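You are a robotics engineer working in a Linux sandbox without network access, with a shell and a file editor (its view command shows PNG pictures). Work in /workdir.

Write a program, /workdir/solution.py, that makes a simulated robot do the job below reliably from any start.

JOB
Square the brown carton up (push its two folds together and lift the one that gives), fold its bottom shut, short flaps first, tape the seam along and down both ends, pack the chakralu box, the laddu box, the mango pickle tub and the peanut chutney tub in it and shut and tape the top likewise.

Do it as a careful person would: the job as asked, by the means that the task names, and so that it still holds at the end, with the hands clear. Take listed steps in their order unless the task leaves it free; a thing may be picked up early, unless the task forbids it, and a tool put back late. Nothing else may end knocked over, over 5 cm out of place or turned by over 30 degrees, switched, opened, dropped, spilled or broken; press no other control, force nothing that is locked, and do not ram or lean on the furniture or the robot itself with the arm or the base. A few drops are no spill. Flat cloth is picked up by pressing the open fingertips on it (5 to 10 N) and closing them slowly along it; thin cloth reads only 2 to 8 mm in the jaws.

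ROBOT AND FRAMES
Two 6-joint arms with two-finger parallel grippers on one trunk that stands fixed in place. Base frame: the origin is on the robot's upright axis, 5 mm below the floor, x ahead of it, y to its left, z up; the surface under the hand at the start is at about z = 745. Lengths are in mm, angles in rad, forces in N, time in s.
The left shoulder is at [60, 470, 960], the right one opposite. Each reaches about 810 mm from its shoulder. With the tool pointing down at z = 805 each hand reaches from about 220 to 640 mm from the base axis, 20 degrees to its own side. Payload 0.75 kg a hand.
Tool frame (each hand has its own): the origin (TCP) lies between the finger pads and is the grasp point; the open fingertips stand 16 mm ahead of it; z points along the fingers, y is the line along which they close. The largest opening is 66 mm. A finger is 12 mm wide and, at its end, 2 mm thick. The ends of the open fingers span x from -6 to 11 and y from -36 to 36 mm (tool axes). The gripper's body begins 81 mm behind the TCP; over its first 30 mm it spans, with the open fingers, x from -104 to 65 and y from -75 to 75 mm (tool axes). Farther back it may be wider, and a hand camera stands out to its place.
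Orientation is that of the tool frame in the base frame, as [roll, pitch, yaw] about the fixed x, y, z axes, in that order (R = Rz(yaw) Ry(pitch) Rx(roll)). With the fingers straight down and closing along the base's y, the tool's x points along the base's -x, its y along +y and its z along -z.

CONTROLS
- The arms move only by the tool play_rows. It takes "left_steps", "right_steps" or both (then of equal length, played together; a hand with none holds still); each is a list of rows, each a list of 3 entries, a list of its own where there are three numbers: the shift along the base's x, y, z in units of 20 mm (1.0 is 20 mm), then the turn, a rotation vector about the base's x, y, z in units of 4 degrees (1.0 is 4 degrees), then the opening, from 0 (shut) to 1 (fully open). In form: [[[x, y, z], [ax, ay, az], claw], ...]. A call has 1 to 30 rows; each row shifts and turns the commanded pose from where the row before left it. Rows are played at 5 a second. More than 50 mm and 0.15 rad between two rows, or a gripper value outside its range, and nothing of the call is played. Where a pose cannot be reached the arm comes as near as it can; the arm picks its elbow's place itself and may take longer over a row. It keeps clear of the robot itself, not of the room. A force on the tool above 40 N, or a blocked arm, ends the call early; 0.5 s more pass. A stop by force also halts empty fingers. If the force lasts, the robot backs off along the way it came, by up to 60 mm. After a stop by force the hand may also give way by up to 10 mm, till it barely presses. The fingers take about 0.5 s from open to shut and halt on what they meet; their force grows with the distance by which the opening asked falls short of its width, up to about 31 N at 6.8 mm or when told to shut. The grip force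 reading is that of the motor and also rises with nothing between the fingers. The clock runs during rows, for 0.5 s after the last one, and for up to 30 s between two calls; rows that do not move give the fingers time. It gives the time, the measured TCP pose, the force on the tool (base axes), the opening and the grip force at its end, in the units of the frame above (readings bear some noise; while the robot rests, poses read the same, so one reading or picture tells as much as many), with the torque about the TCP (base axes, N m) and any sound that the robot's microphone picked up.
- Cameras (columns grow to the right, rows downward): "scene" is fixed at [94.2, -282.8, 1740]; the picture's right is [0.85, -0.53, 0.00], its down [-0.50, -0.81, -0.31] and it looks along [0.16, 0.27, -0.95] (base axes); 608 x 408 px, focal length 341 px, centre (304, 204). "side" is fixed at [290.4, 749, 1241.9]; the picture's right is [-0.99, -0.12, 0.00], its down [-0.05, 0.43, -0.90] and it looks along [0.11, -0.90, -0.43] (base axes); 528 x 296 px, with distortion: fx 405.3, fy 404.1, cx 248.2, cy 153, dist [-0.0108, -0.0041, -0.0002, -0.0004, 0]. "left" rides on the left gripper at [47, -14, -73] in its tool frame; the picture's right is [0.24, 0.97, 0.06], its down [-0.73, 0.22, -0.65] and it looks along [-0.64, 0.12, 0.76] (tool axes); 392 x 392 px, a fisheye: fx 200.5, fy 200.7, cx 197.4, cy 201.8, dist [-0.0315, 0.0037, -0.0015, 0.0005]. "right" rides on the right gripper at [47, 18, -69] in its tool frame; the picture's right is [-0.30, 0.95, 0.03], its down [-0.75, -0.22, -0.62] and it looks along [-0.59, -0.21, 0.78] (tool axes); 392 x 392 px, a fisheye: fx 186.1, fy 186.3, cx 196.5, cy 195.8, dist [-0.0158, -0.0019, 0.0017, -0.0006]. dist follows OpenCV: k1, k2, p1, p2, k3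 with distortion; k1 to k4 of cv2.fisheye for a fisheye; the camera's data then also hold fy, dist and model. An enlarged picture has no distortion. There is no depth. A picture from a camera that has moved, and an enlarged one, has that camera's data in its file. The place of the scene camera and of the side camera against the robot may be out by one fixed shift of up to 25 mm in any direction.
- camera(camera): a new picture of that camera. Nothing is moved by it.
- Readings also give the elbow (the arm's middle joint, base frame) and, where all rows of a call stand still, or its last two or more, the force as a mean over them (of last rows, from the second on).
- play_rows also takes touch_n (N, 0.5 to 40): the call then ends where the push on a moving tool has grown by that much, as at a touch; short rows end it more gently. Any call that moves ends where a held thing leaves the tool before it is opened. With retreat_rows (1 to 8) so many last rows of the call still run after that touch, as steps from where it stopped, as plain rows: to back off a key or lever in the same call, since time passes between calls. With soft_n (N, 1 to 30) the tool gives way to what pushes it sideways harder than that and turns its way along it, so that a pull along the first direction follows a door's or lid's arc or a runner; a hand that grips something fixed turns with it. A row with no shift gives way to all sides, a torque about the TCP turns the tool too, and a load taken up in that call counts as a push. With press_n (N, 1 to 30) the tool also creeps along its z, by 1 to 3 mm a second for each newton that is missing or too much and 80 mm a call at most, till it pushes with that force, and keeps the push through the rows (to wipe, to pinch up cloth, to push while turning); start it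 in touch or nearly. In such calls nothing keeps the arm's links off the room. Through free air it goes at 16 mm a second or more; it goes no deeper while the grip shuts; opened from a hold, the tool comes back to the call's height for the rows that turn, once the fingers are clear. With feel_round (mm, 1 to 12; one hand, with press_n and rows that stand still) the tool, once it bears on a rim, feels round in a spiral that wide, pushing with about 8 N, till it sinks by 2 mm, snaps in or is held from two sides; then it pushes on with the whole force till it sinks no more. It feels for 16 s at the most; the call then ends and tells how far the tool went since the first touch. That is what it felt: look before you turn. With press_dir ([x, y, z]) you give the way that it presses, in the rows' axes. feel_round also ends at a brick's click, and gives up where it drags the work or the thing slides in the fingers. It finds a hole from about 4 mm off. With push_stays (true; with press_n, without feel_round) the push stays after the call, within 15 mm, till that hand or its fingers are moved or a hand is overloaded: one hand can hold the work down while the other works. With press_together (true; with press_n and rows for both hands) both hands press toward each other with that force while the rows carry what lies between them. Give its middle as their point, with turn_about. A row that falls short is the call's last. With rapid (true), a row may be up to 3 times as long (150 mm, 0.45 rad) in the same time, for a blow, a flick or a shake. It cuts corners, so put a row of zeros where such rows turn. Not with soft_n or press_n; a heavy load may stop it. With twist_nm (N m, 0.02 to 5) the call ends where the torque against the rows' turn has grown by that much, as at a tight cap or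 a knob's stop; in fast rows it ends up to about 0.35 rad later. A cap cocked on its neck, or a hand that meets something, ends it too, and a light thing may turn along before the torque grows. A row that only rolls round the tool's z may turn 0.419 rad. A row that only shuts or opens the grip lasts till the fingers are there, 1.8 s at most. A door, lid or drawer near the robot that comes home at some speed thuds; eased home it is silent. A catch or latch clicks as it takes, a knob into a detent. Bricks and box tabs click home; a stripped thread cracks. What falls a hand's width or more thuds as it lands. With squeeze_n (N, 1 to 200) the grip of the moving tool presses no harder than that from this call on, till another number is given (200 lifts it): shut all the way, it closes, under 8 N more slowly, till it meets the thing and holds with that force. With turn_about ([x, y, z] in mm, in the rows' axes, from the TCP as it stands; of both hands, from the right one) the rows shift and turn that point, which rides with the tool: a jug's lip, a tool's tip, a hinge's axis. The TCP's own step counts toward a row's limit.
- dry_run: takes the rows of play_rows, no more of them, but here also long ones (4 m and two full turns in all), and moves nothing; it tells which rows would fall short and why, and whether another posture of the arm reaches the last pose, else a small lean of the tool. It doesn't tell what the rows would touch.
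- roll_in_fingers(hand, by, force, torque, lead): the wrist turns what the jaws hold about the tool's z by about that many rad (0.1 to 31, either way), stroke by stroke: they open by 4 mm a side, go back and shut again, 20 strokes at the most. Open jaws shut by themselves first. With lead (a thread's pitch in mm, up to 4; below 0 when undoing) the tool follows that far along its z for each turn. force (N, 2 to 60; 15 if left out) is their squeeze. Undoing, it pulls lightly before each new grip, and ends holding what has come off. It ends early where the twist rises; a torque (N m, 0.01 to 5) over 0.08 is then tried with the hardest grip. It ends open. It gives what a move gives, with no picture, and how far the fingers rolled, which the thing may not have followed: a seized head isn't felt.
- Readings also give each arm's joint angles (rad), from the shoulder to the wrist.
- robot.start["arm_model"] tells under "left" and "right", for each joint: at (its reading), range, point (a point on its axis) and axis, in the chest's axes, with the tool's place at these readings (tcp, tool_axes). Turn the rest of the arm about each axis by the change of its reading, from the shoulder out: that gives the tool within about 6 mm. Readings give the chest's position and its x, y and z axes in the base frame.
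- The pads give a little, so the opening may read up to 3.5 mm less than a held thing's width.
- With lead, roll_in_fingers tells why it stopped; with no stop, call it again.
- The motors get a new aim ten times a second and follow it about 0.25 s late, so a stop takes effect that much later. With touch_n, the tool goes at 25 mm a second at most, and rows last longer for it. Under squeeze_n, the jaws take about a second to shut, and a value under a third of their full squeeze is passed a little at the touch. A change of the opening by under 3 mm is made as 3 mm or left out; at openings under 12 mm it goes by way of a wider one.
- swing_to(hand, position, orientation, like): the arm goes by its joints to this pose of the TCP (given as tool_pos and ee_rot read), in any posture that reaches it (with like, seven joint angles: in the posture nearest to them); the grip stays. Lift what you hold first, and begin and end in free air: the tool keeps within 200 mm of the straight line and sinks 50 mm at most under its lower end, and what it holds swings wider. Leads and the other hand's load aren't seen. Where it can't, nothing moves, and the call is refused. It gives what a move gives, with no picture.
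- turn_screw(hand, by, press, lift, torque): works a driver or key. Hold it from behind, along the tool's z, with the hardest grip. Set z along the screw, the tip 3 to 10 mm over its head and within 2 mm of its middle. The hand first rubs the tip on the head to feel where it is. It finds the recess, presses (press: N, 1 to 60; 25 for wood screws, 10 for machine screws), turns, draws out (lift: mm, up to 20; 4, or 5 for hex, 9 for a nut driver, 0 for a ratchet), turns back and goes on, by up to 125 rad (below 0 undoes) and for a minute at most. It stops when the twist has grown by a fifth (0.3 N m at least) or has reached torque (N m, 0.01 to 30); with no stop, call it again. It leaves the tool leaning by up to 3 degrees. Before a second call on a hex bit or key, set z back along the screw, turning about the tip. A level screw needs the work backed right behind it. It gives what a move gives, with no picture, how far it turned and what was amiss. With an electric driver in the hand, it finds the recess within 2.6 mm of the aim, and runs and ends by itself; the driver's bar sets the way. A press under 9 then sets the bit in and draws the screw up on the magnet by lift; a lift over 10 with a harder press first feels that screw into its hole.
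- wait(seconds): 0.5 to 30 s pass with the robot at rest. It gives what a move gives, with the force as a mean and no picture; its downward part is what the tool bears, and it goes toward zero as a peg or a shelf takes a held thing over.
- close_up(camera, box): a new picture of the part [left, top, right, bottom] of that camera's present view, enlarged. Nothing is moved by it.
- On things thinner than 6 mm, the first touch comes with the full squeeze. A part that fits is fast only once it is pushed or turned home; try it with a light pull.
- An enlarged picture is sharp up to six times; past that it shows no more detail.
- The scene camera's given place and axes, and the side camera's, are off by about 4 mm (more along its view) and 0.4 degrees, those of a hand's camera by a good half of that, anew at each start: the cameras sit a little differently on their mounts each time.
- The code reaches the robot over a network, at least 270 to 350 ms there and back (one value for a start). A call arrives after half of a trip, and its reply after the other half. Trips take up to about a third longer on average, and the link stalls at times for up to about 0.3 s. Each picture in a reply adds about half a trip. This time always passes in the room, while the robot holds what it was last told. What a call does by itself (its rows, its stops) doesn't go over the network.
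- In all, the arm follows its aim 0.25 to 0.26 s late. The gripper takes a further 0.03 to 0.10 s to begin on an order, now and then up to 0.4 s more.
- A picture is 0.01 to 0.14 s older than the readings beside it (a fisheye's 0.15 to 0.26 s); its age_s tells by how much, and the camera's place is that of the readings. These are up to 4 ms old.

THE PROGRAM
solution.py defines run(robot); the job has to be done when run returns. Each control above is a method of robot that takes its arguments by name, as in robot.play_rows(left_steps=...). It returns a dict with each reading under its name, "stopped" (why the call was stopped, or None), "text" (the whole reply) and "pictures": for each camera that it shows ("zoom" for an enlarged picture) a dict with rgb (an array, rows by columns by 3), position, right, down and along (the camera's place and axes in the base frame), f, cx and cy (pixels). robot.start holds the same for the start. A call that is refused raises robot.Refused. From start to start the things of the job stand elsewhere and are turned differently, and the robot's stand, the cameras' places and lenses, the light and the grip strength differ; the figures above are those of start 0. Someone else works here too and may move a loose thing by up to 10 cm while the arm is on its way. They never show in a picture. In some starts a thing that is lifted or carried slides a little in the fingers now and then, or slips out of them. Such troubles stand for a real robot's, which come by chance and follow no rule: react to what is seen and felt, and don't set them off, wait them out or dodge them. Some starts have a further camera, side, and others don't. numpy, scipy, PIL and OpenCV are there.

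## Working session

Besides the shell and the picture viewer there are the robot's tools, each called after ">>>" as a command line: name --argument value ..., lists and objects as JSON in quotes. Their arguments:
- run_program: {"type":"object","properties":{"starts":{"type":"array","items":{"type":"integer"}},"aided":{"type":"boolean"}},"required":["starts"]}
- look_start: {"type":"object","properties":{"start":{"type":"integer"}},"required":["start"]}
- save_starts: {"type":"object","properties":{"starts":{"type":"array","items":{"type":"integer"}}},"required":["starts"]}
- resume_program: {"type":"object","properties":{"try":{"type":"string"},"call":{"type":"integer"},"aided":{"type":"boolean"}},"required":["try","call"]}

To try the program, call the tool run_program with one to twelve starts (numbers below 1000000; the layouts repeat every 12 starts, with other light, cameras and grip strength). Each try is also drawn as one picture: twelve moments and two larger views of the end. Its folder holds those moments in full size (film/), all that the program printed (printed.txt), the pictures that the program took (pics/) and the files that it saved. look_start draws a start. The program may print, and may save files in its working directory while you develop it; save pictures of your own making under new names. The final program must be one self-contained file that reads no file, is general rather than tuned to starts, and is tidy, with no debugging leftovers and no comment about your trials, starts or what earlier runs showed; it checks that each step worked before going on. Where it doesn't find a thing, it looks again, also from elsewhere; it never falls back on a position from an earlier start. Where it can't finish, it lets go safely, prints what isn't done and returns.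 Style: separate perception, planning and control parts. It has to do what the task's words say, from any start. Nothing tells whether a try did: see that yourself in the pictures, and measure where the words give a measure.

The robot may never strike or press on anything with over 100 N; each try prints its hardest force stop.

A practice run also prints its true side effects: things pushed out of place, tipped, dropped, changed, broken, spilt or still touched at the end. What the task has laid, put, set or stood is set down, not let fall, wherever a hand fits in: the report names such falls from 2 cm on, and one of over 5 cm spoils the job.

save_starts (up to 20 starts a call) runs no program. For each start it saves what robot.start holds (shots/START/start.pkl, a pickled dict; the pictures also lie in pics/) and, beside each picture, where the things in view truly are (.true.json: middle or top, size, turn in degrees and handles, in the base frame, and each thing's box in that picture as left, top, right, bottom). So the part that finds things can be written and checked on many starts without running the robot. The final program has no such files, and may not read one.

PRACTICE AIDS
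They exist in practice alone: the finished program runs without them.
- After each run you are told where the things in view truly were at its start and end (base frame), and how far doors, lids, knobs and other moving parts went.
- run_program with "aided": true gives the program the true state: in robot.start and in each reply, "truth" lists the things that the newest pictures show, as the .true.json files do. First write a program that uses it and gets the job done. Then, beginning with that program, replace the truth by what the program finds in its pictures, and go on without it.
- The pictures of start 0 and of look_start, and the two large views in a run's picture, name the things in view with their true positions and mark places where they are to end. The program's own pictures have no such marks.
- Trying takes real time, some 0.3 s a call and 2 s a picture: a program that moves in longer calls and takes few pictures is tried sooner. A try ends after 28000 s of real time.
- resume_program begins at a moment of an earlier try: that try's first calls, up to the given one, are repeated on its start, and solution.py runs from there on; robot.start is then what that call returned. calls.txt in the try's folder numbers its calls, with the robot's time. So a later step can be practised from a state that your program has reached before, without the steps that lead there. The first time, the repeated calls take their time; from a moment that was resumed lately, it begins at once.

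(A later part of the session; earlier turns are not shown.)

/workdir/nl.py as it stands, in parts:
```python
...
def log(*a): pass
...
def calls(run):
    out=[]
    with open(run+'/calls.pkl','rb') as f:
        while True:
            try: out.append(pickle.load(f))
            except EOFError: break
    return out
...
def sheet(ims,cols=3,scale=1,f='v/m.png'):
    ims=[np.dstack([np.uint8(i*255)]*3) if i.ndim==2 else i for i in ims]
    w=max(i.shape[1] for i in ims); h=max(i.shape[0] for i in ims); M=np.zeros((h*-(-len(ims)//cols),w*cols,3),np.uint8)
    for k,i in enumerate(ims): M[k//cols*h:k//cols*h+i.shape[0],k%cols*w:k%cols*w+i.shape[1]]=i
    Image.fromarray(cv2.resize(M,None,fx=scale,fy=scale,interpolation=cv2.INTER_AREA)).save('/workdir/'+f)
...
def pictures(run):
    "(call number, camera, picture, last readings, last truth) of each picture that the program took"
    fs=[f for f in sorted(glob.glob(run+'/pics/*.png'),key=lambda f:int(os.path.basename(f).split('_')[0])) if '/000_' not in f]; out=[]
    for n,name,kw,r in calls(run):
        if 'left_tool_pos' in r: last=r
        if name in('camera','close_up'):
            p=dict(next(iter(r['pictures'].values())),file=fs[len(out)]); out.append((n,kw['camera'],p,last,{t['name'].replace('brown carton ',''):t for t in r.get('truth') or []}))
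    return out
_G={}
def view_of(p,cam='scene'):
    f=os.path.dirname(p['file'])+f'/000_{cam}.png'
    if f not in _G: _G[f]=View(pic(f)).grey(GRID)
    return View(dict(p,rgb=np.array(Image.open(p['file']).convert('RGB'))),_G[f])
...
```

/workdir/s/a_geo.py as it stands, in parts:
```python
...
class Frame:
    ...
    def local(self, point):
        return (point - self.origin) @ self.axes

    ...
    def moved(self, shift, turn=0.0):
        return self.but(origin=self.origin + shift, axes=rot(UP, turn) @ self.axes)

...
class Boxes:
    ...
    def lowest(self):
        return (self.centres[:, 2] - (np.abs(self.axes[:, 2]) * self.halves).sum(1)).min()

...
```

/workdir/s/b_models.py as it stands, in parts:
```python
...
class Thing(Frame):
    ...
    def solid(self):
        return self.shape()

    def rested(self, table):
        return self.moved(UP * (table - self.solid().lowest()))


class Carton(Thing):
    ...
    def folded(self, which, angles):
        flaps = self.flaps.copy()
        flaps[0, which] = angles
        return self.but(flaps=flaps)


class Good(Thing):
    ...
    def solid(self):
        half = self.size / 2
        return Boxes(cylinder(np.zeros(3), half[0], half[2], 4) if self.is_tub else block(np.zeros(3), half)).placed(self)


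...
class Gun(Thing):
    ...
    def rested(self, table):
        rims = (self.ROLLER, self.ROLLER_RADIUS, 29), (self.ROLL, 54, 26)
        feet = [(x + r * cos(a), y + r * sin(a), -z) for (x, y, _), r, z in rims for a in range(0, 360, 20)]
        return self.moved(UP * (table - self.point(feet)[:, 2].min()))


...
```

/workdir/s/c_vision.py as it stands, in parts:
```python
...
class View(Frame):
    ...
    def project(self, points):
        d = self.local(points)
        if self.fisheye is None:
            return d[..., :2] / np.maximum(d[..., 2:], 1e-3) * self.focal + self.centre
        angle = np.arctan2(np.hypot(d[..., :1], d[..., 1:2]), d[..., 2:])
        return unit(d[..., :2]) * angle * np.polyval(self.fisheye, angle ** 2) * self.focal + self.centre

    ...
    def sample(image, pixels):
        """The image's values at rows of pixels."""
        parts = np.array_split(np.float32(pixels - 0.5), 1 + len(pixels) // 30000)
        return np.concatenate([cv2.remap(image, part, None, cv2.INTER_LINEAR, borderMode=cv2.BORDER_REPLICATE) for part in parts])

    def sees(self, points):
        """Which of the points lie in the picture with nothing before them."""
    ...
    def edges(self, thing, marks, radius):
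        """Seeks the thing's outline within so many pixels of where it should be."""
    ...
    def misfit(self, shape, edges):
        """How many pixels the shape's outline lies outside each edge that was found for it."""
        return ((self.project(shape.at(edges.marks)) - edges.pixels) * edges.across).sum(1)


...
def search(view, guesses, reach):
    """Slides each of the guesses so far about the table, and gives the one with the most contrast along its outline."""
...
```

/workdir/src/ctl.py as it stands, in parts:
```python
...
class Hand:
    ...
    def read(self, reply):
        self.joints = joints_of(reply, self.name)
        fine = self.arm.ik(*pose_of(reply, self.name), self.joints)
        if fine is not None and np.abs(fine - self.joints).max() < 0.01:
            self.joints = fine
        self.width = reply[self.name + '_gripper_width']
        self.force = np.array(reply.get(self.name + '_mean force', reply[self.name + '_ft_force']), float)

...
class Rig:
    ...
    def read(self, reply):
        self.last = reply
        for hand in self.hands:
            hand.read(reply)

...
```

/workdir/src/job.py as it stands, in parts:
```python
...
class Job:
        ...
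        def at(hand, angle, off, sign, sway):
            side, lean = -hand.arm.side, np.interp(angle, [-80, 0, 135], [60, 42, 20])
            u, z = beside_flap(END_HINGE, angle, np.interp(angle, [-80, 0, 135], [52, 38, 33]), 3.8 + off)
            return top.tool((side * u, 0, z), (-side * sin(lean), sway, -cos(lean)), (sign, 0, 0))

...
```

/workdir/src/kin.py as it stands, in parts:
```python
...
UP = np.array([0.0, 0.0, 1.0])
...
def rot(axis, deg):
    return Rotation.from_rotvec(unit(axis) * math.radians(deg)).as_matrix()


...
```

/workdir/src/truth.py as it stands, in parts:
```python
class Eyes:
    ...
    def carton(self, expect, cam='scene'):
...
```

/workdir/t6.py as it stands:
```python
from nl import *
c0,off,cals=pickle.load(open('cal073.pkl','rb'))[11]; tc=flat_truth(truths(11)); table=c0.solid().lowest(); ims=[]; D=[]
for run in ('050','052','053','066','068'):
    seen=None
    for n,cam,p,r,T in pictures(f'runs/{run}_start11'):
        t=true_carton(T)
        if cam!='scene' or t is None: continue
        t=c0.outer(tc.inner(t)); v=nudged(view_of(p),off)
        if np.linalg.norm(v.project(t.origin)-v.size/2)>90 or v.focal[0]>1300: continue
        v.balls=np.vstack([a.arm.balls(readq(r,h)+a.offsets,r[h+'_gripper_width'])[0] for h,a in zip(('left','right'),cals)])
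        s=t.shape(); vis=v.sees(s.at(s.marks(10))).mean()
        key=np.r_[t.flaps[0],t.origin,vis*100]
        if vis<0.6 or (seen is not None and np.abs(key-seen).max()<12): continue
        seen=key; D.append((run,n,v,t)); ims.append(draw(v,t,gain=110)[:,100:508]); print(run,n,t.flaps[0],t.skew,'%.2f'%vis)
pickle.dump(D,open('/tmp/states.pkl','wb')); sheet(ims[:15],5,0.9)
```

```bash
cd /workdir && cat src/dev.py src/truth.py src/e1.py mk.sh go.sh fake.py last.sh mont.py; cat src/things.py
```

```text
import pickle as _pickle, sys as _sys, time as _time, traceback as _tb
np.set_printoptions(precision=1, suppress=True, linewidth=200)
_LOG = open('log.txt', 'w')
def log(*a):
    print(*a, file=_LOG); _LOG.flush()
class Spy:
    """development wrapper: records every call and reply"""
    def __init__(self, robot, n=0):
        self._r = robot; self.start = robot.start; self.Refused = robot.Refused; self.n = n
        self.f = open('calls.pkl', 'wb'); self.T = {}; self.seen(robot.start); self.dump('start', {}, robot.start)
    def seen(self, r):
        self.fresh = set()
        for t in r.get('truth', []) or []:
            k = t['name'].replace('brown carton ', ''); self.T[k] = t; self.fresh.add(k)
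    def dump(self, name, kw, r):
        d = {k: v for k, v in r.items() if k != 'pictures'}
        d['pictures'] = {c: {a: b for a, b in p.items() if a != 'rgb'} for c, p in r.get('pictures', {}).items()}
        _pickle.dump((self.n, name, kw, d), self.f); self.f.flush()
    def __getattr__(self, name):
        fn = getattr(self._r, name)
        def call(**kw):
            self.n += 1
            try:
                r = fn(**kw)
            except self.Refused as e:
                log('#%d REFUSED' % self.n, name, e); raise
            self.seen(r); self.dump(name, kw, r)
            extra = [l for l in r['text'].split('\n') if not l.startswith(('left_', 'right_', 'chest', 't:', 'taken', 'heard: rip', 'stops so far')) and 'joints allow' not in l and 'of its own' not in l]
            if extra: log('#%d' % self.n, name, ' | '.join(extra))
            return r
        return call
def zoom(robot, cam, p, half):
    c = robot.cams.get(cam) if cam in ('scene', 'side') else None
    if c is None:
        c = robot.camera(camera=cam)['pictures'][cam]
        c = {k: v for k, v in c.items() if k != 'rgb'} | {'shape': c['rgb'].shape}
        if cam in ('scene', 'side'): robot.cams[cam] = c
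    v = View(c); u = v.project(p); r = half * v.f[0] / np.linalg.norm(p - v.origin); H, W = c['shape'][:2]
    box = [int(max(0, u[0] - r)), int(max(0, u[1] - r)), int(min(W, u[0] + r)), int(min(H, u[1] + r))]
    try:
        return View(robot.close_up(camera=cam, box=box)['pictures']['zoom'])
    except robot.Refused:
        return None
def tshow(robot, *names):
    for n in names:
        t = robot.T.get(n)
        if t: log('   ', n, '' if n in robot.fresh else '(old)', *[f'{k} {v}' for k, v in t.items() if k in ('centre', 'yaw', 'tilt', 'handles', 'now')])
def cshow(robot):
    T = robot.T; t = T.get('brown carton', {})
    g = lambda n: ('%d' % T[n]['now'] + ('' if n in robot.fresh else '?')) if n in T else '-'
    log('    carton', '' if 'brown carton' in robot.fresh else '(old)', t.get('centre'), t.get('yaw'), t.get('tilt'), 'walls', g('left wall'), g('back wall'),
        *[e + ' ' + ' '.join(g(f'{s} {e} flap') for s in ('front', 'right', 'back', 'left')) for e in ('bottom', 'top')])
def show(rig, tag='', *hands):
    for h in hands or rig.hands:
        p, R = h.pose; pc, Rc = h.goal
        log('#%d' % rig.robot.n, tag, h.name[0], p, 'err', p - pc, np.degrees(rotvec(R @ Rc.T)), 'F', h.force, 'w', h.width)
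CAL = {11: dict(table=741.8, left=([0, -.1, .3, .1, -1.2, -3.6], [-4, -1.1, .2]), right=([.1, -.6, 0, .7, -.9, 1.4], [-1.6, -2.5, -2.7]))}
STATE = None
def boot(robot, start=11):
    robot = Spy(robot); robot.cams = {}; rig = Rig(robot); job = Job(rig, Eyes(rig))
    if STATE:
        import base64
        s = _pickle.loads(base64.b64decode(STATE))
        for h in rig.hands: h.__dict__.update(s[h.name])
        robot.n = s['n']; robot.cams = s['cams']; robot.T = s['T'] | robot.T
        for k, (cls, d) in s.get('job', {}).items():
            if cls: o = object.__new__(globals()[cls]); o.__dict__.update(d); d = o
            setattr(job, k, d)
    else:
        for h in rig.hands:
            h.offset = np.radians(CAL[start][h.name][0]); h.base = np.array(CAL[start][h.name][1]); h.aim = h.joints + h.offset
        for c, p in robot.start['pictures'].items():
            if c in ('scene', 'side'): robot.cams[c] = {k: v for k, v in p.items() if k != 'rgb'} | {'shape': p['rgb'].shape}
    job.table = CAL[start]['table']; furnish(rig, job.table)
    if STATE and 'things' in s: rig.room.things = s['things'] | {'base': rig.room.things['base']}
    return robot, rig, job
def furnish(rig, table):
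    T = rig.robot.T; W = rig.room.things
    W['table'] = box((600, 0, table - 50), np.eye(3), (500, 900, 50))
    for n in ('chakralu box', 'laddu box', 'mango pickle tub', 'peanut chutney tub'):
        if n in T: W[n] = box(T[n]['centre'], rot(UP, T[n]['yaw']), np.array(T[n]['size']) / 2)
    t = T['red tape gun']; W['gun'] = Gun(t['centre'], rot(UP, t['yaw'])).solids()
    t = T.get('carton leaflet', dict(centre=[776, 136, 874], yaw=-88))
    W['leaflet'] = box(t['centre'], rot(UP, t['yaw']) @ rot((1, 0, 0), 54), (210, 165, 5))
def mark(job, name):
    rig = job.rig
    s = {h.name: {k: v for k, v in h.__dict__.items() if k != 'arm'} for h in rig.hands}
    s.update(n=rig.robot.n, cams=rig.robot.cams, T=rig.robot.T, things=rig.room.things)
    s['job'] = {k: (type(v).__name__, v.__dict__) if isinstance(v, Frame) else (None, v) for k, v in job.__dict__.items() if k not in ('rig', 'eyes', 'room', 'left', 'right')}
    _pickle.dump(s, open('state_%s.pkl' % name, 'wb')); log('== mark', name, 'call', rig.robot.n)
def nearest(room, hand, path, skip):
    c, r = room.body(hand, path); out = []
    for n, b in room.things.items():
        d = box_distance(c, b) - r
        if n in skip: d = d[:1]
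        if d.min() < 8: out.append((n, round(d.min()), *map(int, np.unravel_index(d.argmin(), d.shape))))
    return out, len(path)
class Eyes:
    """aided stand-in"""
    def __init__(self, rig):
        self.rig = rig; self.robot = rig.robot
    def carton(self, expect, cam='scene'):
        zoom(self.robot, cam, expect.origin + 30 * UP, 200)
        T = self.robot.T; P = []; Q = []
        S = ('front', 'right', 'back', 'left')
        fl = np.array([[T.get(f'{s} {e} flap', {}).get('now', 0) for s in S] for e in ('bottom', 'top')], float)
        skew = T['left wall']['now'] if 'left wall' in self.robot.fresh else T['right wall']['now']
        a = carton_panels(skew, fl)[0]
        for k, n in enumerate(['brown carton', 'right wall', 'back wall', 'left wall'] + [f'{s} {e} flap' for e in ('bottom', 'top') for s in S]):
            if n in self.robot.fresh: P.append(a[k]); Q.append(T[n]['centre'])
        P = np.array(P); Q = np.array(Q, float)
        F = Rotation.align_vectors(Q - Q.mean(0), P - P.mean(0))[0].as_matrix(); c = Q.mean(0) - F @ P.mean(0)
        if F[:, 2] @ expect.axes[:, 2] < 0:
            F = F @ rot((1, 0, 0), 180); skew = 180 - skew; fl = fl[::-1][:, [2, 1, 0, 3]]
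        out = Carton(c, F, skew, fl)
        log('#%d carton' % self.robot.n, c, 'az %.1f' % out.yaw, 'up', np.round(F[2], 2).tolist(), 'skew %.0f' % skew, np.round(fl).astype(int).tolist(), 'n', len(P))
        return out
    def gun(self):
        zoom(self.robot, 'scene', np.array(self.robot.T['red tape gun']['centre']), 200)
        t = self.robot.T['red tape gun']; log('   gun', t['centre'], t['yaw'], t.get('tilt'))
        return Gun(t['centre'], rot(UP, t['yaw']))
    def good(self, name):
        zoom(self.robot, 'scene', np.array(self.robot.T[name]['centre']), 100)
        t = self.robot.T[name]; log('  ', name, t['centre'], t['yaw'], t['size'], t.get('tilt'), '' if name in self.robot.fresh else 'old')
        return Good(t['centre'], t['yaw'], t['size'], 'tub' in name)
def true_gun(robot, guess):
    from scipy.optimize import least_squares
    g = robot.T['red tape gun']; gc = np.array(g['centre']); h = np.array(g['handles'][0])
    def res(x):
        A = from_rotvec(x) @ guess
        cands = [math.degrees(math.atan2(A[1, k], A[0, k])) for k in (0, 1)]
        yaw = min(((c - g['yaw'] + 90) % 180 - 90 for c in cands), key=abs) if abs(A[2, 0]) > 0.7 else (cands[0] - g['yaw'] + 90) % 180 - 90
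        return np.r_[gc + A @ vec(-93.7, -17.7, 0) - h, 0.02 * yaw, np.degrees(np.arccos(A[2, 2])) - g.get('tilt', 0), 3 * x]
    return Gun(gc, from_rotvec(least_squares(res, np.zeros(3)).x) @ guess)
def gshow(job, tag=''):
    rig = job.rig; R = job.right; top = job.carton.upright(); p, A = R.pose
    g = true_gun(rig.robot, A @ Gun.HELD.T); t = rig.robot.T['brown carton']
    log(rig.robot.n, tag, 'roller', top.local(g.point(Gun.ROLLER)), 'inhand', (g.point(Gun.GRIP) - p) @ A, np.degrees(rotvec(A.T @ g.axes @ Gun.HELD)), 'M %.2f' % (rig.last['right_moment'] @ A[:, 2]), R.width, 'c', top.local(np.array(t['centre']))[:2], '%.1f' % (t['yaw'] - top.yaw), rig.last.get('heard') or '')
def _held_gun(self, expect):
    zoom(self.robot, 'scene', expect.point(Gun.ROLL), 200)
    return true_gun(self.robot, expect.axes)
Eyes.held_gun = _held_gun
PARK = np.radians([-30, -50, 140, 0, 80, 0])
def viewpoints(room, hand, mount, target, count):
    found = []
    for azimuth, slope, roll, distance in itertools.product(range(0, 360, 45), (50, 75), range(0, 360, 40), (240, 310)):
        sight = rot(UP, azimuth) @ vec(cos(slope), 0, -sin(slope))
        R = tool_axes(sight, UP) @ rot(UP, roll) @ mount.axes.T
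        found += [q for q in hand.arm.solutions(target - sight * distance - R @ mount.origin, R) if hand.arm.margin(q) > 0.25 and abs(q[4]) > 0.35 and abs(q[3]) < 1.9 and q[2] > 0.8]
    found = np.array(found); found = found[room.clearance(hand, found) > 25]
    picked = [hand.aim]
    for _ in range(count):
        picked.append(found[np.linalg.norm((found[:, None] - picked) * vec(2, 2, 2, 1, 1, 0.6), axis=2).min(1).argmax()])
    order = [picked.pop(0)]
    while picked:
        order.append(picked.pop(int(np.abs(np.array(picked) - order[-1]).sum(1).argmin())))
    log(hand.name, len(found), np.degrees(order).round())
    return order[1:]
def run(robot):
    robot = Spy(robot); robot.cams = {}; rig = Rig(robot)
    W = rig.room.things
    W['table'] = box((600, 0, 760), np.eye(3), (500, 900, 50)); W['leaflet'] = box((800, 0, 880), np.eye(3), (150, 450, 130))
    mounts = {}
    for h in rig.hands:
        v = View(robot.start['pictures'][h.name]); t = Frame(*h.pose); mounts[h] = Frame(t.local(v.origin), t.axes.T @ v.axes)
        rig.travel(h, PARK)
    zoom(robot, 'scene', vec(450, -80, 745), 330)
    for n in ('chakralu box', 'laddu box', 'mango pickle tub', 'peanut chutney tub'):
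        if n in robot.T: zoom(robot, 'scene', np.array(robot.T[n]['centre']), 100)
    if 'red tape gun' in robot.T: zoom(robot, 'scene', np.array(robot.T['red tape gun']['centre']), 200)
    t = robot.T['brown carton']; c = np.array(t['centre']) + rot(UP, t['yaw']) @ vec(75, 0, 0)
    zoom(robot, 'scene', c, 240)
    for h in rig.hands:
        for q in viewpoints(rig.room, h, mounts[h], c, 14):
            try:
                rig.travel(h, q)
            except Failed as e:
                log(e); continue
            rig.wait(); robot.camera(camera=h.name)
        for n in ('chakralu box', 'laddu box', 'mango pickle tub', 'peanut chutney tub', 'red tape gun'):
            t = robot.T[n]; p = np.array(t['centre']); A = rot(UP, t['yaw'])
            if p[1] * h.arm.side < 0: continue
            if 'gun' in n:
                build = lambda a: [(p + A @ Gun.GRIP + 80 * UP, A @ rot(UP, a) @ Gun.HELD, 1.0)]; opts = (0,)
            else:
                build = lambda a: [(p + 90 * UP, A @ rot(UP, a) @ rot(X, 26) @ tool_axes(-UP, -X), 1.0)]; opts = (90, -90)
            try:
                rig.begin(h, build, options(opts), skip=('table',)); rig.wait(); robot.camera(camera=h.name)
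            except Failed as e:
                log(n, e)
        rig.travel(h, PARK)
    zoom(robot, 'scene', c, 240)
#!/bin/bash
# [ST=runs/x/state_y.pkl] mk.sh part... : concatenates src parts into solution.py (ST embeds a saved state for resume_program)
cd /workdir; : > solution.py; for f in "$@"; do cat src/$f.py >> solution.py; printf '\n\n' >> solution.py; done
if [ -n "$ST" ]; then echo "STATE = '$(base64 -w0 $ST)'" >> solution.py; fi
python3 -m py_compile solution.py
#!/bin/bash
# go.sh RUN STATE CALL : builds the experiment on a saved state and checks it on the stand-in
cd /workdir; ST=runs/$1/state_$2.pkl ./mk.sh ${PARTS:-kin cam model plan things ctl job dev truth e1} && python3 fake.py $1 $3 2>&1 | tail -4; grep choose /tmp/fk/log.txt
# kinematics-only stand-in for the robot: python3 fake.py RUN CALL  (catches reach errors and typos before a real try)
import sys, os, pickle, numpy as np
from tl import calls
run, call = sys.argv[1], int(sys.argv[2])
C = [c for c in calls('runs/' + run) if c[0] <= call]
last = [c[3] for c in C if 'left_tool_pos' in c[3]][-1]
truth = {}
for c in C:
    for t in c[3].get('truth') or []: truth[t['name']] = t
os.makedirs('/tmp/fk', exist_ok=True); os.chdir('/tmp/fk')
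G = {}; exec(compile(open('/workdir/solution.py').read(), 'solution.py', 'exec'), G)
Rot = G['Rotation']
class Fake:
    class Refused(Exception): pass
    def __init__(s):
        s.r = dict(last, stopped=None, text='', truth=list(truth.values())); s.start = dict(s.r)
        s.start['pictures'] = {k: dict(p, rgb=np.zeros((400, 600, 3), np.uint8)) for k, p in last.get('pictures', {}).items()}
        s.h = {h: G['Hand'](h, s.r) for h in G['HANDS']}
        s.told = {h: s.h[h].told for h in s.h}
        if G.get('STATE'):
            import base64; st = pickle.loads(base64.b64decode(G['STATE'])); s.told = {h: st[h]['told'] for h in s.h}
    def put(s, h, near=None):
        H = s.h[h]; q = H.arm.ik(*s.told[h], G['joints_of'](s.r, h) if near is None else near)
        if q is None or H.arm.margin(q) < 0: print('OUT OF REACH', h, s.told[h][0]); return
        q = q + H.SAG_PER_NM * H.arm.gravity(q); p, R = H.arm.fk(q)
        s.r.update({h + '_tool_pos': p, h + '_ee_rot': Rot.from_matrix(R).as_euler('xyz'), h + '_joint angles': np.insert(q, 2, 0)})
    def play_rows(s, **kw):
        for h in s.h:
            for d, w, g in kw.get(h + '_steps', []):
                p, R = s.told[h]; s.told[h] = p + np.array(d) * 20, Rot.from_rotvec(np.radians(w) * 4).as_matrix() @ R
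                s.put(h); s.r[h + '_gripper_width'] = 66 * g
        return dict(s.r)
    def swing_to(s, hand, position, orientation, like):
        s.told[hand] = np.array(position), Rot.from_euler('xyz', orientation).as_matrix(); s.put(hand, np.delete(like, 2)); return dict(s.r)
    def wait(s, **kw): return dict(s.r)
    def camera(s, camera, **kw):
        p = dict(rgb=np.zeros((400, 400, 3), np.uint8), position=[0, 0, 2000], right=[1, 0, 0], down=[0, -1, 0], along=[0, 0, -1], f=300, cx=200, cy=200)
        return dict(text='', pictures={camera: p, 'zoom': p}, truth=s.r['truth'])
    close_up = camera
G['Eyes'].carton = lambda self, e, *a: e
G['Eyes'].held_gun = lambda self, e: e
import time; t0=time.time()
G['run'](Fake()); print('%.1f s' % (time.time()-t0)); print('fake ok')
#!/bin/bash
# last.sh [cols scale count] : log and picture montage of the newest run
cd /workdir; R=$(ls -dt runs/* | head -1); echo $R; grep -v ^choose $R/log.txt | cut -c1-260; tail -5 $R/printed.txt
python3 mont.py ${1:-3} ${2:-1} $(ls $R/pics/*.png | grep -v /000_ | tail -${3:-24})
import sys, numpy as np
from PIL import Image
def mont(files, out, cols=2, scale=1.0):
    ims=[Image.open(f).convert('RGB') for f in files]
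    ims=[im.resize((int(im.width*scale),int(im.height*scale)),Image.LANCZOS) for im in ims]
    w=max(i.width for i in ims); h=max(i.height for i in ims)
    rows=(len(ims)+cols-1)//cols
    M=Image.new('RGB',(w*min(cols,len(ims)),h*rows))
    for k,im in enumerate(ims): M.paste(im,((k%cols)*w,(k//cols)*h))
    M.save(out)
if __name__=='__main__':
    mont(sys.argv[3:], 'v/m.png', int(sys.argv[1]), float(sys.argv[2]))
class Frame:
    """A place with three axes."""
    TIP = vec(2.5, 0, 16)

    def __init__(self, origin, axes):
        self.origin, self.axes = np.asarray(origin, float), np.asarray(axes, float)

    @property
    def yaw(self):
        return math.degrees(math.atan2(self.axes[1, 0], self.axes[0, 0]))

    def point(self, p):
        return self.origin + np.asarray(p, float) @ self.axes.T

    def local(self, p):
        return (p - self.origin) @ self.axes

    def shifted(self, by):
        return Frame(self.origin + by, self.axes)

    def boxes(self, boxes):
        return self.point(boxes[0]), self.axes @ boxes[1], boxes[2]

    def tool(self, tip, pointing, closing, grip=0.0):
        """The tool's pose with the middle of its fingertips at this place of the frame."""
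        R = self.axes @ tool_axes(pointing, closing)
        return self.point(tip) - R @ self.TIP, R, grip


class Carton(Frame):
    def __init__(self, origin, axes, skew=90.0, flaps=((0,) * 4,) * 2):
        super().__init__(origin, axes)
        self.skew, self.flaps = skew, np.array(flaps, float)

    def solids(self):
        return self.boxes(carton_panels(self.skew, self.flaps))

    def flipped(self):
        """The same carton, told from its other end."""
        return Carton(self.origin, self.axes @ rot((1, 0, 0), 180), 180 - self.skew, self.flaps[::-1][:, [2, 1, 0, 3]])

    def upright(self):
        return Frame(self.origin, rot(UP, self.yaw))


class Good(Frame):
    """A box or a tub; its x runs along a box's length."""

    def __init__(self, origin, yaw, size, is_round):
        super().__init__(origin, rot(UP, yaw))
        self.size, self.is_round = np.asarray(size, float), is_round

    def solids(self):
        return box(self.origin, self.axes, self.size / 2)


class Gun(Frame):
    """The tape gun: x towards its nose, z up as it lies."""
    GRIP, ROLLER, ROLL, MASS = vec(-56, -17.5, -8), vec(141.5, -50.5, 2), vec(37, 8.5, 0), vec(20, 0, -3)
    HELD = tool_axes((-0.14, 0, -1), (0, -1, 0))
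    HALF_HEIGHT, WEIGHT = 29.0, 2.5

    @classmethod
    def balls(cls):
        handle = [(x, -17.5, 0, 19) for x in (-140, -115, -90, -65, -40)]
        roll = [(*(cls.ROLL + rot(UP, a) @ vec(28, 0, 0)), 33) for a in range(0, 360, 60)]
        nose = [(x, y, z, r) for x, y, r in ((141.5, -50.5, 13), (122, -38, 16), (100, -26, 20)) for z in (-16, 0, 16)]
        return np.array(handle + roll + nose, float)

    @classmethod
    def feet(cls):
        """The points on which it can rest."""
        return np.array([c * vec(1, 1, 0) + rot(UP, a) @ vec(r, 0, z) for c, r, z in ((cls.ROLLER, 12, -29), (cls.ROLL, 54, -26)) for a in range(0, 360, 20)])

    def solids(self):
        parts = [((-85, -17.5, 0), 0, (68, 11, 17)), (self.ROLL, 0, (50, 50, 29)), (self.ROLL, 45, (45, 45, 29)), ((118, -36, 0), -32, (42, 18, 29))]
        return self.boxes(join(*[box(c, rot(UP, a), h) for c, a, h in parts]))
```

```bash
cd /workdir && ls runs/050_start11/pics | head -8; ls runs/066_start11/pics | head -8; ls runs/068_start11/pics | head; python3 - <<'E'
from nl import *
for run in ('050','066','068'):
    C=calls(f'runs/{run}_start11'); print(run,[(n,name) for n,name,kw,r in C[:6]], sum(name in('camera','close_up') for n,name,kw,r in C), len(glob.glob(f'runs/{run}_start11/pics/*.png')), list(C[0][3]['pictures']))
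E
```

```text
030_zoom.json
030_zoom.png
031_zoom.json
031_zoom.png
048_zoom.json
048_zoom.png
061_zoom.json
061_zoom.png
218_zoom.json
218_zoom.png
228_zoom.json
228_zoom.png
236_zoom.json
236_zoom.png
244_zoom.json
244_zoom.png
310_zoom.json
310_zoom.png
320_zoom.json
320_zoom.png
325_zoom.json
325_zoom.png
333_zoom.json
333_zoom.png
336_zoom.json
336_zoom.png
050 [(0, 'start'), (21, 'close_up'), (22, 'play_rows'), (23, 'play_rows'), (24, 'swing_to'), (25, 'play_rows')] 12 13 ['zoom']
066 [(0, 'start'), (172, 'play_rows'), (173, 'play_rows'), (174, 'play_rows'), (175, 'play_rows'), (176, 'play_rows')] 3 4 ['zoom']
068 [(0, 'start'), (256, 'play_rows'), (257, 'play_rows'), (258, 'play_rows'), (259, 'swing_to'), (260, 'play_rows')] 29 30 ['zoom']
```

```bash
cd /workdir && python3 - <<'E'
s=open('nl.py').read()
s=s.replace("""if '/000_' not in f]; out=[]
    for n,name,kw,r in calls(run):""","""if '/000_' not in f]; out=[]; C=calls(run)
    if not os.path.exists(run+'/pics/000_scene.png'): fs=fs[len(C[0][3]['pictures']):]
    for n,name,kw,r in C:""")
s=s.replace("""    if f not in _G: _G[f]""","""    if not os.path.exists(f): f=f'/workdir/runs/073_start11/pics/000_{cam}.png'
    if f not in _G: _G[f]""")
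open('nl.py','w').write(s)
E
python3 t6.py
```

```text
050 21 [ 0. -0.  0.  0.] 87.3 1.00
050 33 [ 0. -0.  0.  0.] 87.8 1.00
050 42 [  0.  127.6   0.  122.5] 89.5 0.64
050 44 [ 0.  77.   0.  73.8] 89.2 0.86
050 52 [-0.  86.6  0.  83.4] 89.1 0.71
050 57 [-0.1 89.7 90.  89.7] 88.3 0.60
050 68 [ 6.5 88.4 52.2 85.8] 88.2 0.79
050 71 [42.  87.7 52.1 87. ] 89.1 0.75
050 74 [90.3 90.  52.1 90. ] 89.0 0.73
050 77 [52.9 87.8 52.1 87.8] 89.0 0.80
052 52 [ 0.  79.   0.  76.5] 89.1 0.70
052 56 [-0.3 94.5  0.  92. ] 89.1 0.72
052 60 [-0.1 94.5 24.5 92. ] 89.0 0.71
052 63 [-0.2 94.4 90.5 92. ] 89.0 0.61
052 75 [ 2.4 87.8 52.2 86.5] 89.0 0.80
052 81 [27.7 87.8 51.9 86.4] 89.0 0.76
052 83 [47.  87.4 51.9 87. ] 89.6 0.73
052 87 [62.6 87.7 51.9 88.1] 89.5 0.73
052 91 [82.1 89.1 51.9 89.3] 89.4 0.73
052 96 [52.9 87.4 51.9 87.4] 89.6 0.76
053 85 [52.9 87.3 51.9 87.2] 90.0 0.76
066 180 [90.2 90.  90.3 90. ] 90.0 1.00
066 188 [ 0.4 -0.   0.   0. ] 90.0 1.00
066 195 [ 0.  -0.   0.9  0. ] 90.0 1.00
068 264 [ 0.4 -0.   0.  -1. ] 90.0 1.00
068 310 [ 0.3  0.  -0.4 -1. ] 90.0 0.60
068 318 [ 0.3 -0.  -0.4 -1. ] 90.0 1.00
068 327 [ 0.  -0.  -0.4 -1. ] 90.0 1.00
068 336 [  0.3 133.   -0.4 130.7] 90.0 0.75
068 338 [ 0.3 80.4 -0.4 78.9] 90.0 0.86
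068 344 [ 0.3 83.  -0.4 88.1] 90.0 0.68
068 352 [ 0.1 94.1 28.4 99. ] 90.1 0.63
068 377 [52.8 87.2 52.5 87.2] 90.1 0.77
```

View /workdir/v/m.png

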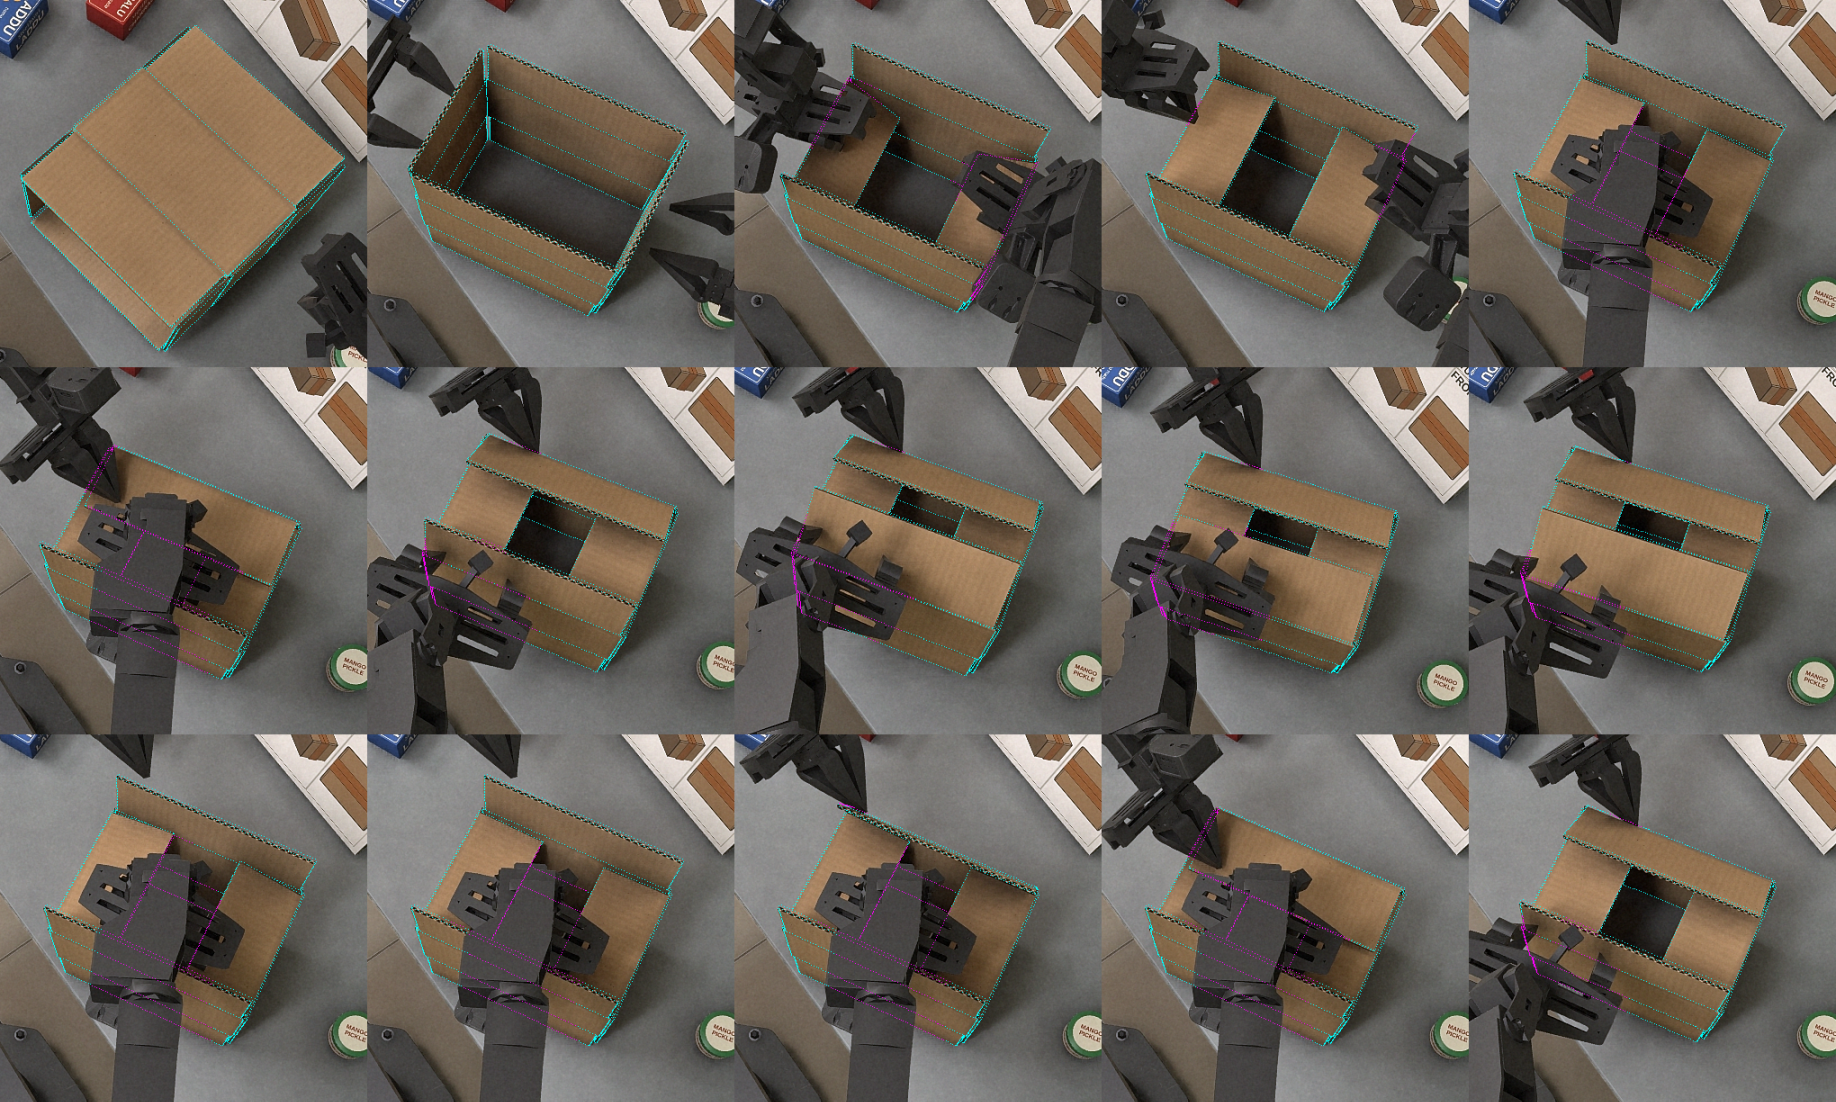

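```bash
cd /workdir && cat > t7.py <<'E'
from nl import *
D=pickle.load(open('/tmp/states.pkl','rb')); rng=np.random.default_rng(0)
c0,off,cals=pickle.load(open('cal073.pkl','rb'))[11]; table=c0.solid().lowest()
def flap_scores(view,carton,which,angles):
    light=np.log(cv2.GaussianBlur(view.rgb.sum(-1),(0,0),0.7)+0.15)
    rough=np.clip(cv2.morphologyEx(light,cv2.MORPH_GRADIENT,np.ones((3,3)))/0.3,0,1)
    marks=np.array([(which,0,u,1,0) for u in np.linspace(-1,1,31)]+[(which,1,u,r,0) for u in(-1,1) for r in np.linspace(-0.4,0.9,6)])
    out=[]
    for a in angles:
        shape=carton.folded(which,a).shape(); points=shape.at(marks); rays=points-view.origin
        seen=view.sees(points)&((1-shape.hit(view.origin,rays))*np.linalg.norm(rays,axis=1)<8)
        out.append(view.sample(rough,view.project(points)[None])[0][seen].sum()/(seen.sum()+6))
    return np.array(out)
A=np.arange(-12,101,2)
for run,n,v,t in D:
    g=t.but(axes=rot(UP,t.yaw)@np.round(rot(UP,-t.yaw)@t.axes),skew=90.).moved(np.r_[rng.uniform(-30,30,2),0],rng.uniform(-9,9)).rested(table); t0=time.time()
    s=search(v,[g.moved(0,a) for a in range(-12,13,4)],50)
    b=lambda x:(s.moved((x[0],x[1],0),x[2]).but(skew=90+x[3]),[v])
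    x,cnt=fit(b,(10,10,3,1.5)); f=b(x)[0]; t1=time.time()
    S=[flap_scores(v,f,k,A) for k in range(4)]
    print(run,n,t.local(f.origin),'%.1f %.1f'%(f.yaw-t.yaw,f.skew-t.skew),cnt[0],t.flaps[0].round(),[int(A[s.argmax()]) for s in S],[round(float(s.max()),2) for s in S],'%.1f %.1f'%(t1-t0,time.time()-t1))
E
python3 t7.py
```

```text
050 21 [0.5 0.2 0.5] 0.0 -0.5 [197 204] [ 0. -0.  0.  0.] [2, 2, 0, -2] [0.77, 0.81, 0.68, 0.84] 0.1 0.1
050 33 [-0.3 -0.1  0.7] 0.1 -0.1 [231 306] [ 0. -0.  0.  0.] [-2, 0, 2, 0] [0.85, 0.82, 0.8, 0.85] 0.1 0.1
050 42 [-0.6 -0.2  0.5] 0.0 -0.1 [159 221] [  0. 128.   0. 122.] [-2, 50, 2, 76] [0.84, 0.46, 0.8, 0.69] 0.1 0.1
050 44 [-0.4 -0.2  0.5] 0.1 -0.1 [183 242] [ 0. 77.  0. 74.] [-2, 78, 2, 74] [0.85, 0.8, 0.85, 0.85] 0.1 0.1
050 52 [-0.7 -1.9  0.7] -0.9 0.9 [181 202] [-0. 87.  0. 83.] [0, 82, 0, 86] [0.71, 0.71, 0.72, 0.53] 0.1 0.1
050 57 [-0.9 -1.6 -1.1] 0.1 0.7 [155 166] [-0. 90. 90. 90.] [-2, 2, 94, 12] [0.62, 0.61, 0.58, 0.41] 0.1 0.1
050 68 [-0.8  0.5 -3.5] -0.1 0.5 [150 208] [ 6. 88. 52. 86.] [12, 88, 50, 86] [0.81, 0.72, 0.82, 0.71] 0.1 0.1
050 71 [-0.8  3.3 -6.9] -0.0 0.6 [123 184] [42. 88. 52. 87.] [70, 98, 46, 96] [0.7, 0.5, 0.82, 0.51] 0.1 0.1
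050 74 [-1.1 -2.2  0.6] 0.0 -0.2 [157 170] [90. 90. 52. 90.] [88, 4, 52, 92] [0.62, 0.68, 0.81, 0.45] 0.1 0.1
050 77 [-1.2 -2.3  0.7] 0.1 -0.2 [161 164] [53. 88. 52. 88.] [52, 6, 52, 92] [0.77, 0.54, 0.81, 0.54] 0.1 0.1
052 52 [-0.9 -2.1  0.6] -1.0 0.9 [176 198] [ 0. 79.  0. 76.] [0, 76, 0, 76] [0.7, 0.6, 0.73, 0.52] 0.1 0.1
052 56 [-0.9 -1.9  0.5] -0.8 0.9 [179 203] [-0. 94.  0. 92.] [0, 88, 0, 92] [0.69, 0.68, 0.73, 0.57] 0.1 0.1
052 60 [-0.5 -1.3  0.3] -0.4 0.2 [173 179] [-0. 94. 24. 92.] [-2, 88, 26, 86] [0.74, 0.67, 0.85, 0.57] 0.1 0.1
052 63 [-0.7 -1.7  0.5] -0.5 0.7 [157 169] [-0. 94. 90. 92.] [0, 2, 90, 14] [0.71, 0.53, 0.58, 0.38] 0.1 0.1
052 75 [-0.6 -1.7 -0.4] -0.0 0.0 [191 217] [ 2. 88. 52. 86.] [2, 94, 52, 86] [0.85, 0.74, 0.83, 0.75] 0.1 0.1
052 81 [-0.8  0.2 -3.2] 0.1 0.5 [142 193] [28. 88. 52. 86.] [32, 92, 50, 86] [0.81, 0.65, 0.82, 0.65] 0.1 0.1
052 83 [-0.9 -0.4 -2.5] 0.1 0.3 [135 194] [47. 87. 52. 87.] [52, 4, 50, 98] [0.84, 0.58, 0.83, 0.57] 0.1 0.1
052 87 [-1.1 -2.2  0.6] 0.1 -0.3 [150 157] [63. 88. 52. 88.] [60, 6, 52, 10] [0.81, 0.56, 0.81, 0.39] 0.1 0.1
052 91 [-1.1 -2.1  0.6] 0.0 -0.3 [155 159] [82. 89. 52. 89.] [80, 4, 52, 10] [0.79, 0.54, 0.81, 0.42] 0.1 0.1
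052 96 [-1.2 -2.1  0.5] -0.1 -0.3 [163 177] [53. 87. 52. 87.] [52, 6, 52, 88] [0.78, 0.56, 0.82, 0.54] 0.1 0.1
053 85 [-0.9 -2.3  0.5] 0.1 -0.3 [174 195] [53. 87. 52. 87.] [52, 2, 52, 88] [0.79, 0.57, 0.82, 0.54] 0.1 0.1
066 180 [0.4 0.4 1.1] 0.2 -0.2 [171 194] [90. 90. 90. 90.] [80, 76, 76, 20] [0.41, 0.21, 0.38, 0.29] 0.1 0.1
066 188 [ 0.2 -2.   0.3] -0.8 0.9 [131 178] [ 0. -0.  0.  0.] [0, 2, 0, 0] [0.86, 0.83, 0.82, 0.86] 0.1 0.1
066 195 [-0.2  0.   0.3] 0.3 -0.2 [165 205] [ 0. -0.  1.  0.] [0, 2, 2, 0] [0.86, 0.83, 0.81, 0.86] 0.1 0.1
068 264 [-0.4 -1.2  0.3] -0.8 0.4 [150 181] [ 0. -0.  0. -1.] [0, 0, 2, 0] [0.86, 0.86, 0.8, 0.84] 0.1 0.1
068 310 [ 0.3 -1.6  0.3] -0.5 0.8 [136 139] [ 0.  0. -0. -1.] [0, 0, 0, 0] [0.67, 0.83, 0.81, 0.87] 0.1 0.1
068 318 [ 1.9 -0.2 74.4] 0.9 2.1 [ 99 267] [ 0. -0. -0. -1.] [-8, -4, 18, 18] [0.74, 0.61, 0.75, 0.63] 0.1 0.1
068 327 [-0.4  0.1  0.2] 0.1 -0.2 [163 194] [ 0. -0. -0. -1.] [0, 0, 0, 0] [0.84, 0.81, 0.79, 0.85] 0.1 0.1
068 336 [-3.7  0.6 74.5] -0.2 3.1 [ 83 225] [  0. 133.  -0. 131.] [-12, 2, 24, 28] [0.57, 0.6, 0.73, 0.47] 0.1 0.1
068 338 [-3.2  0.7 74.5] -0.1 1.0 [ 79 210] [ 0. 80. -0. 79.] [-12, 60, 24, 78] [0.39, 0.59, 0.75, 0.29] 0.1 0.1
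068 344 [-2.3 -5.3 70.4] -4.7 4.7 [ 66 177] [ 0. 83. -0. 88.] [-4, 0, 14, 82] [0.41, 0.58, 0.45, 0.44] 0.1 0.1
068 352 [-0.2 -1.2  0.2] -0.3 0.2 [127 140] [ 0. 94. 28. 99.] [0, 86, 30, 12] [0.72, 0.62, 0.84, 0.28] 0.1 0.1
068 377 [-0.3 -1.6  0.2] 0.1 -0.3 [118 119] [53. 87. 52. 87.] [52, 4, 52, 88] [0.81, 0.58, 0.8, 0.54] 0.1 0.1
```

```bash
cd /workdir && cat > t8.py <<'E'
from nl import *
D=pickle.load(open('/tmp/states.pkl','rb')); ims=[]
for run,n,v,t in D:
    if (run,n) not in (('052',52),('050',77),('066',188)): continue
    s=t.shape(); e=v.edges(t,s.marks(t.grain),4); m=v.misfit(s,e)
    im=cv2.resize(np.clip(v.rgb*110,0,255).astype(np.uint8),None,fx=2,fy=2,interpolation=cv2.INTER_CUBIC)
    for p,a,d in zip(e.pixels,e.across,m):
        q=(p+a*d)*2; cv2.line(im,tuple(q.astype(int)),tuple((q-a*d*10).astype(int)),(255,0,0),1); cv2.circle(im,tuple(q.astype(int)),1,(0,255,255),-1)
    ims.append(im[40:800,260:960]); print(v.focal, np.linalg.norm(v.origin-t.origin))
sheet(ims,3,0.95)
E
python3 t8.py
```

```text
[904. 904.] 904.3409977473048
[898.3 898.3] 898.424723031652
[979.4 979.4] 982.3288692813852
```

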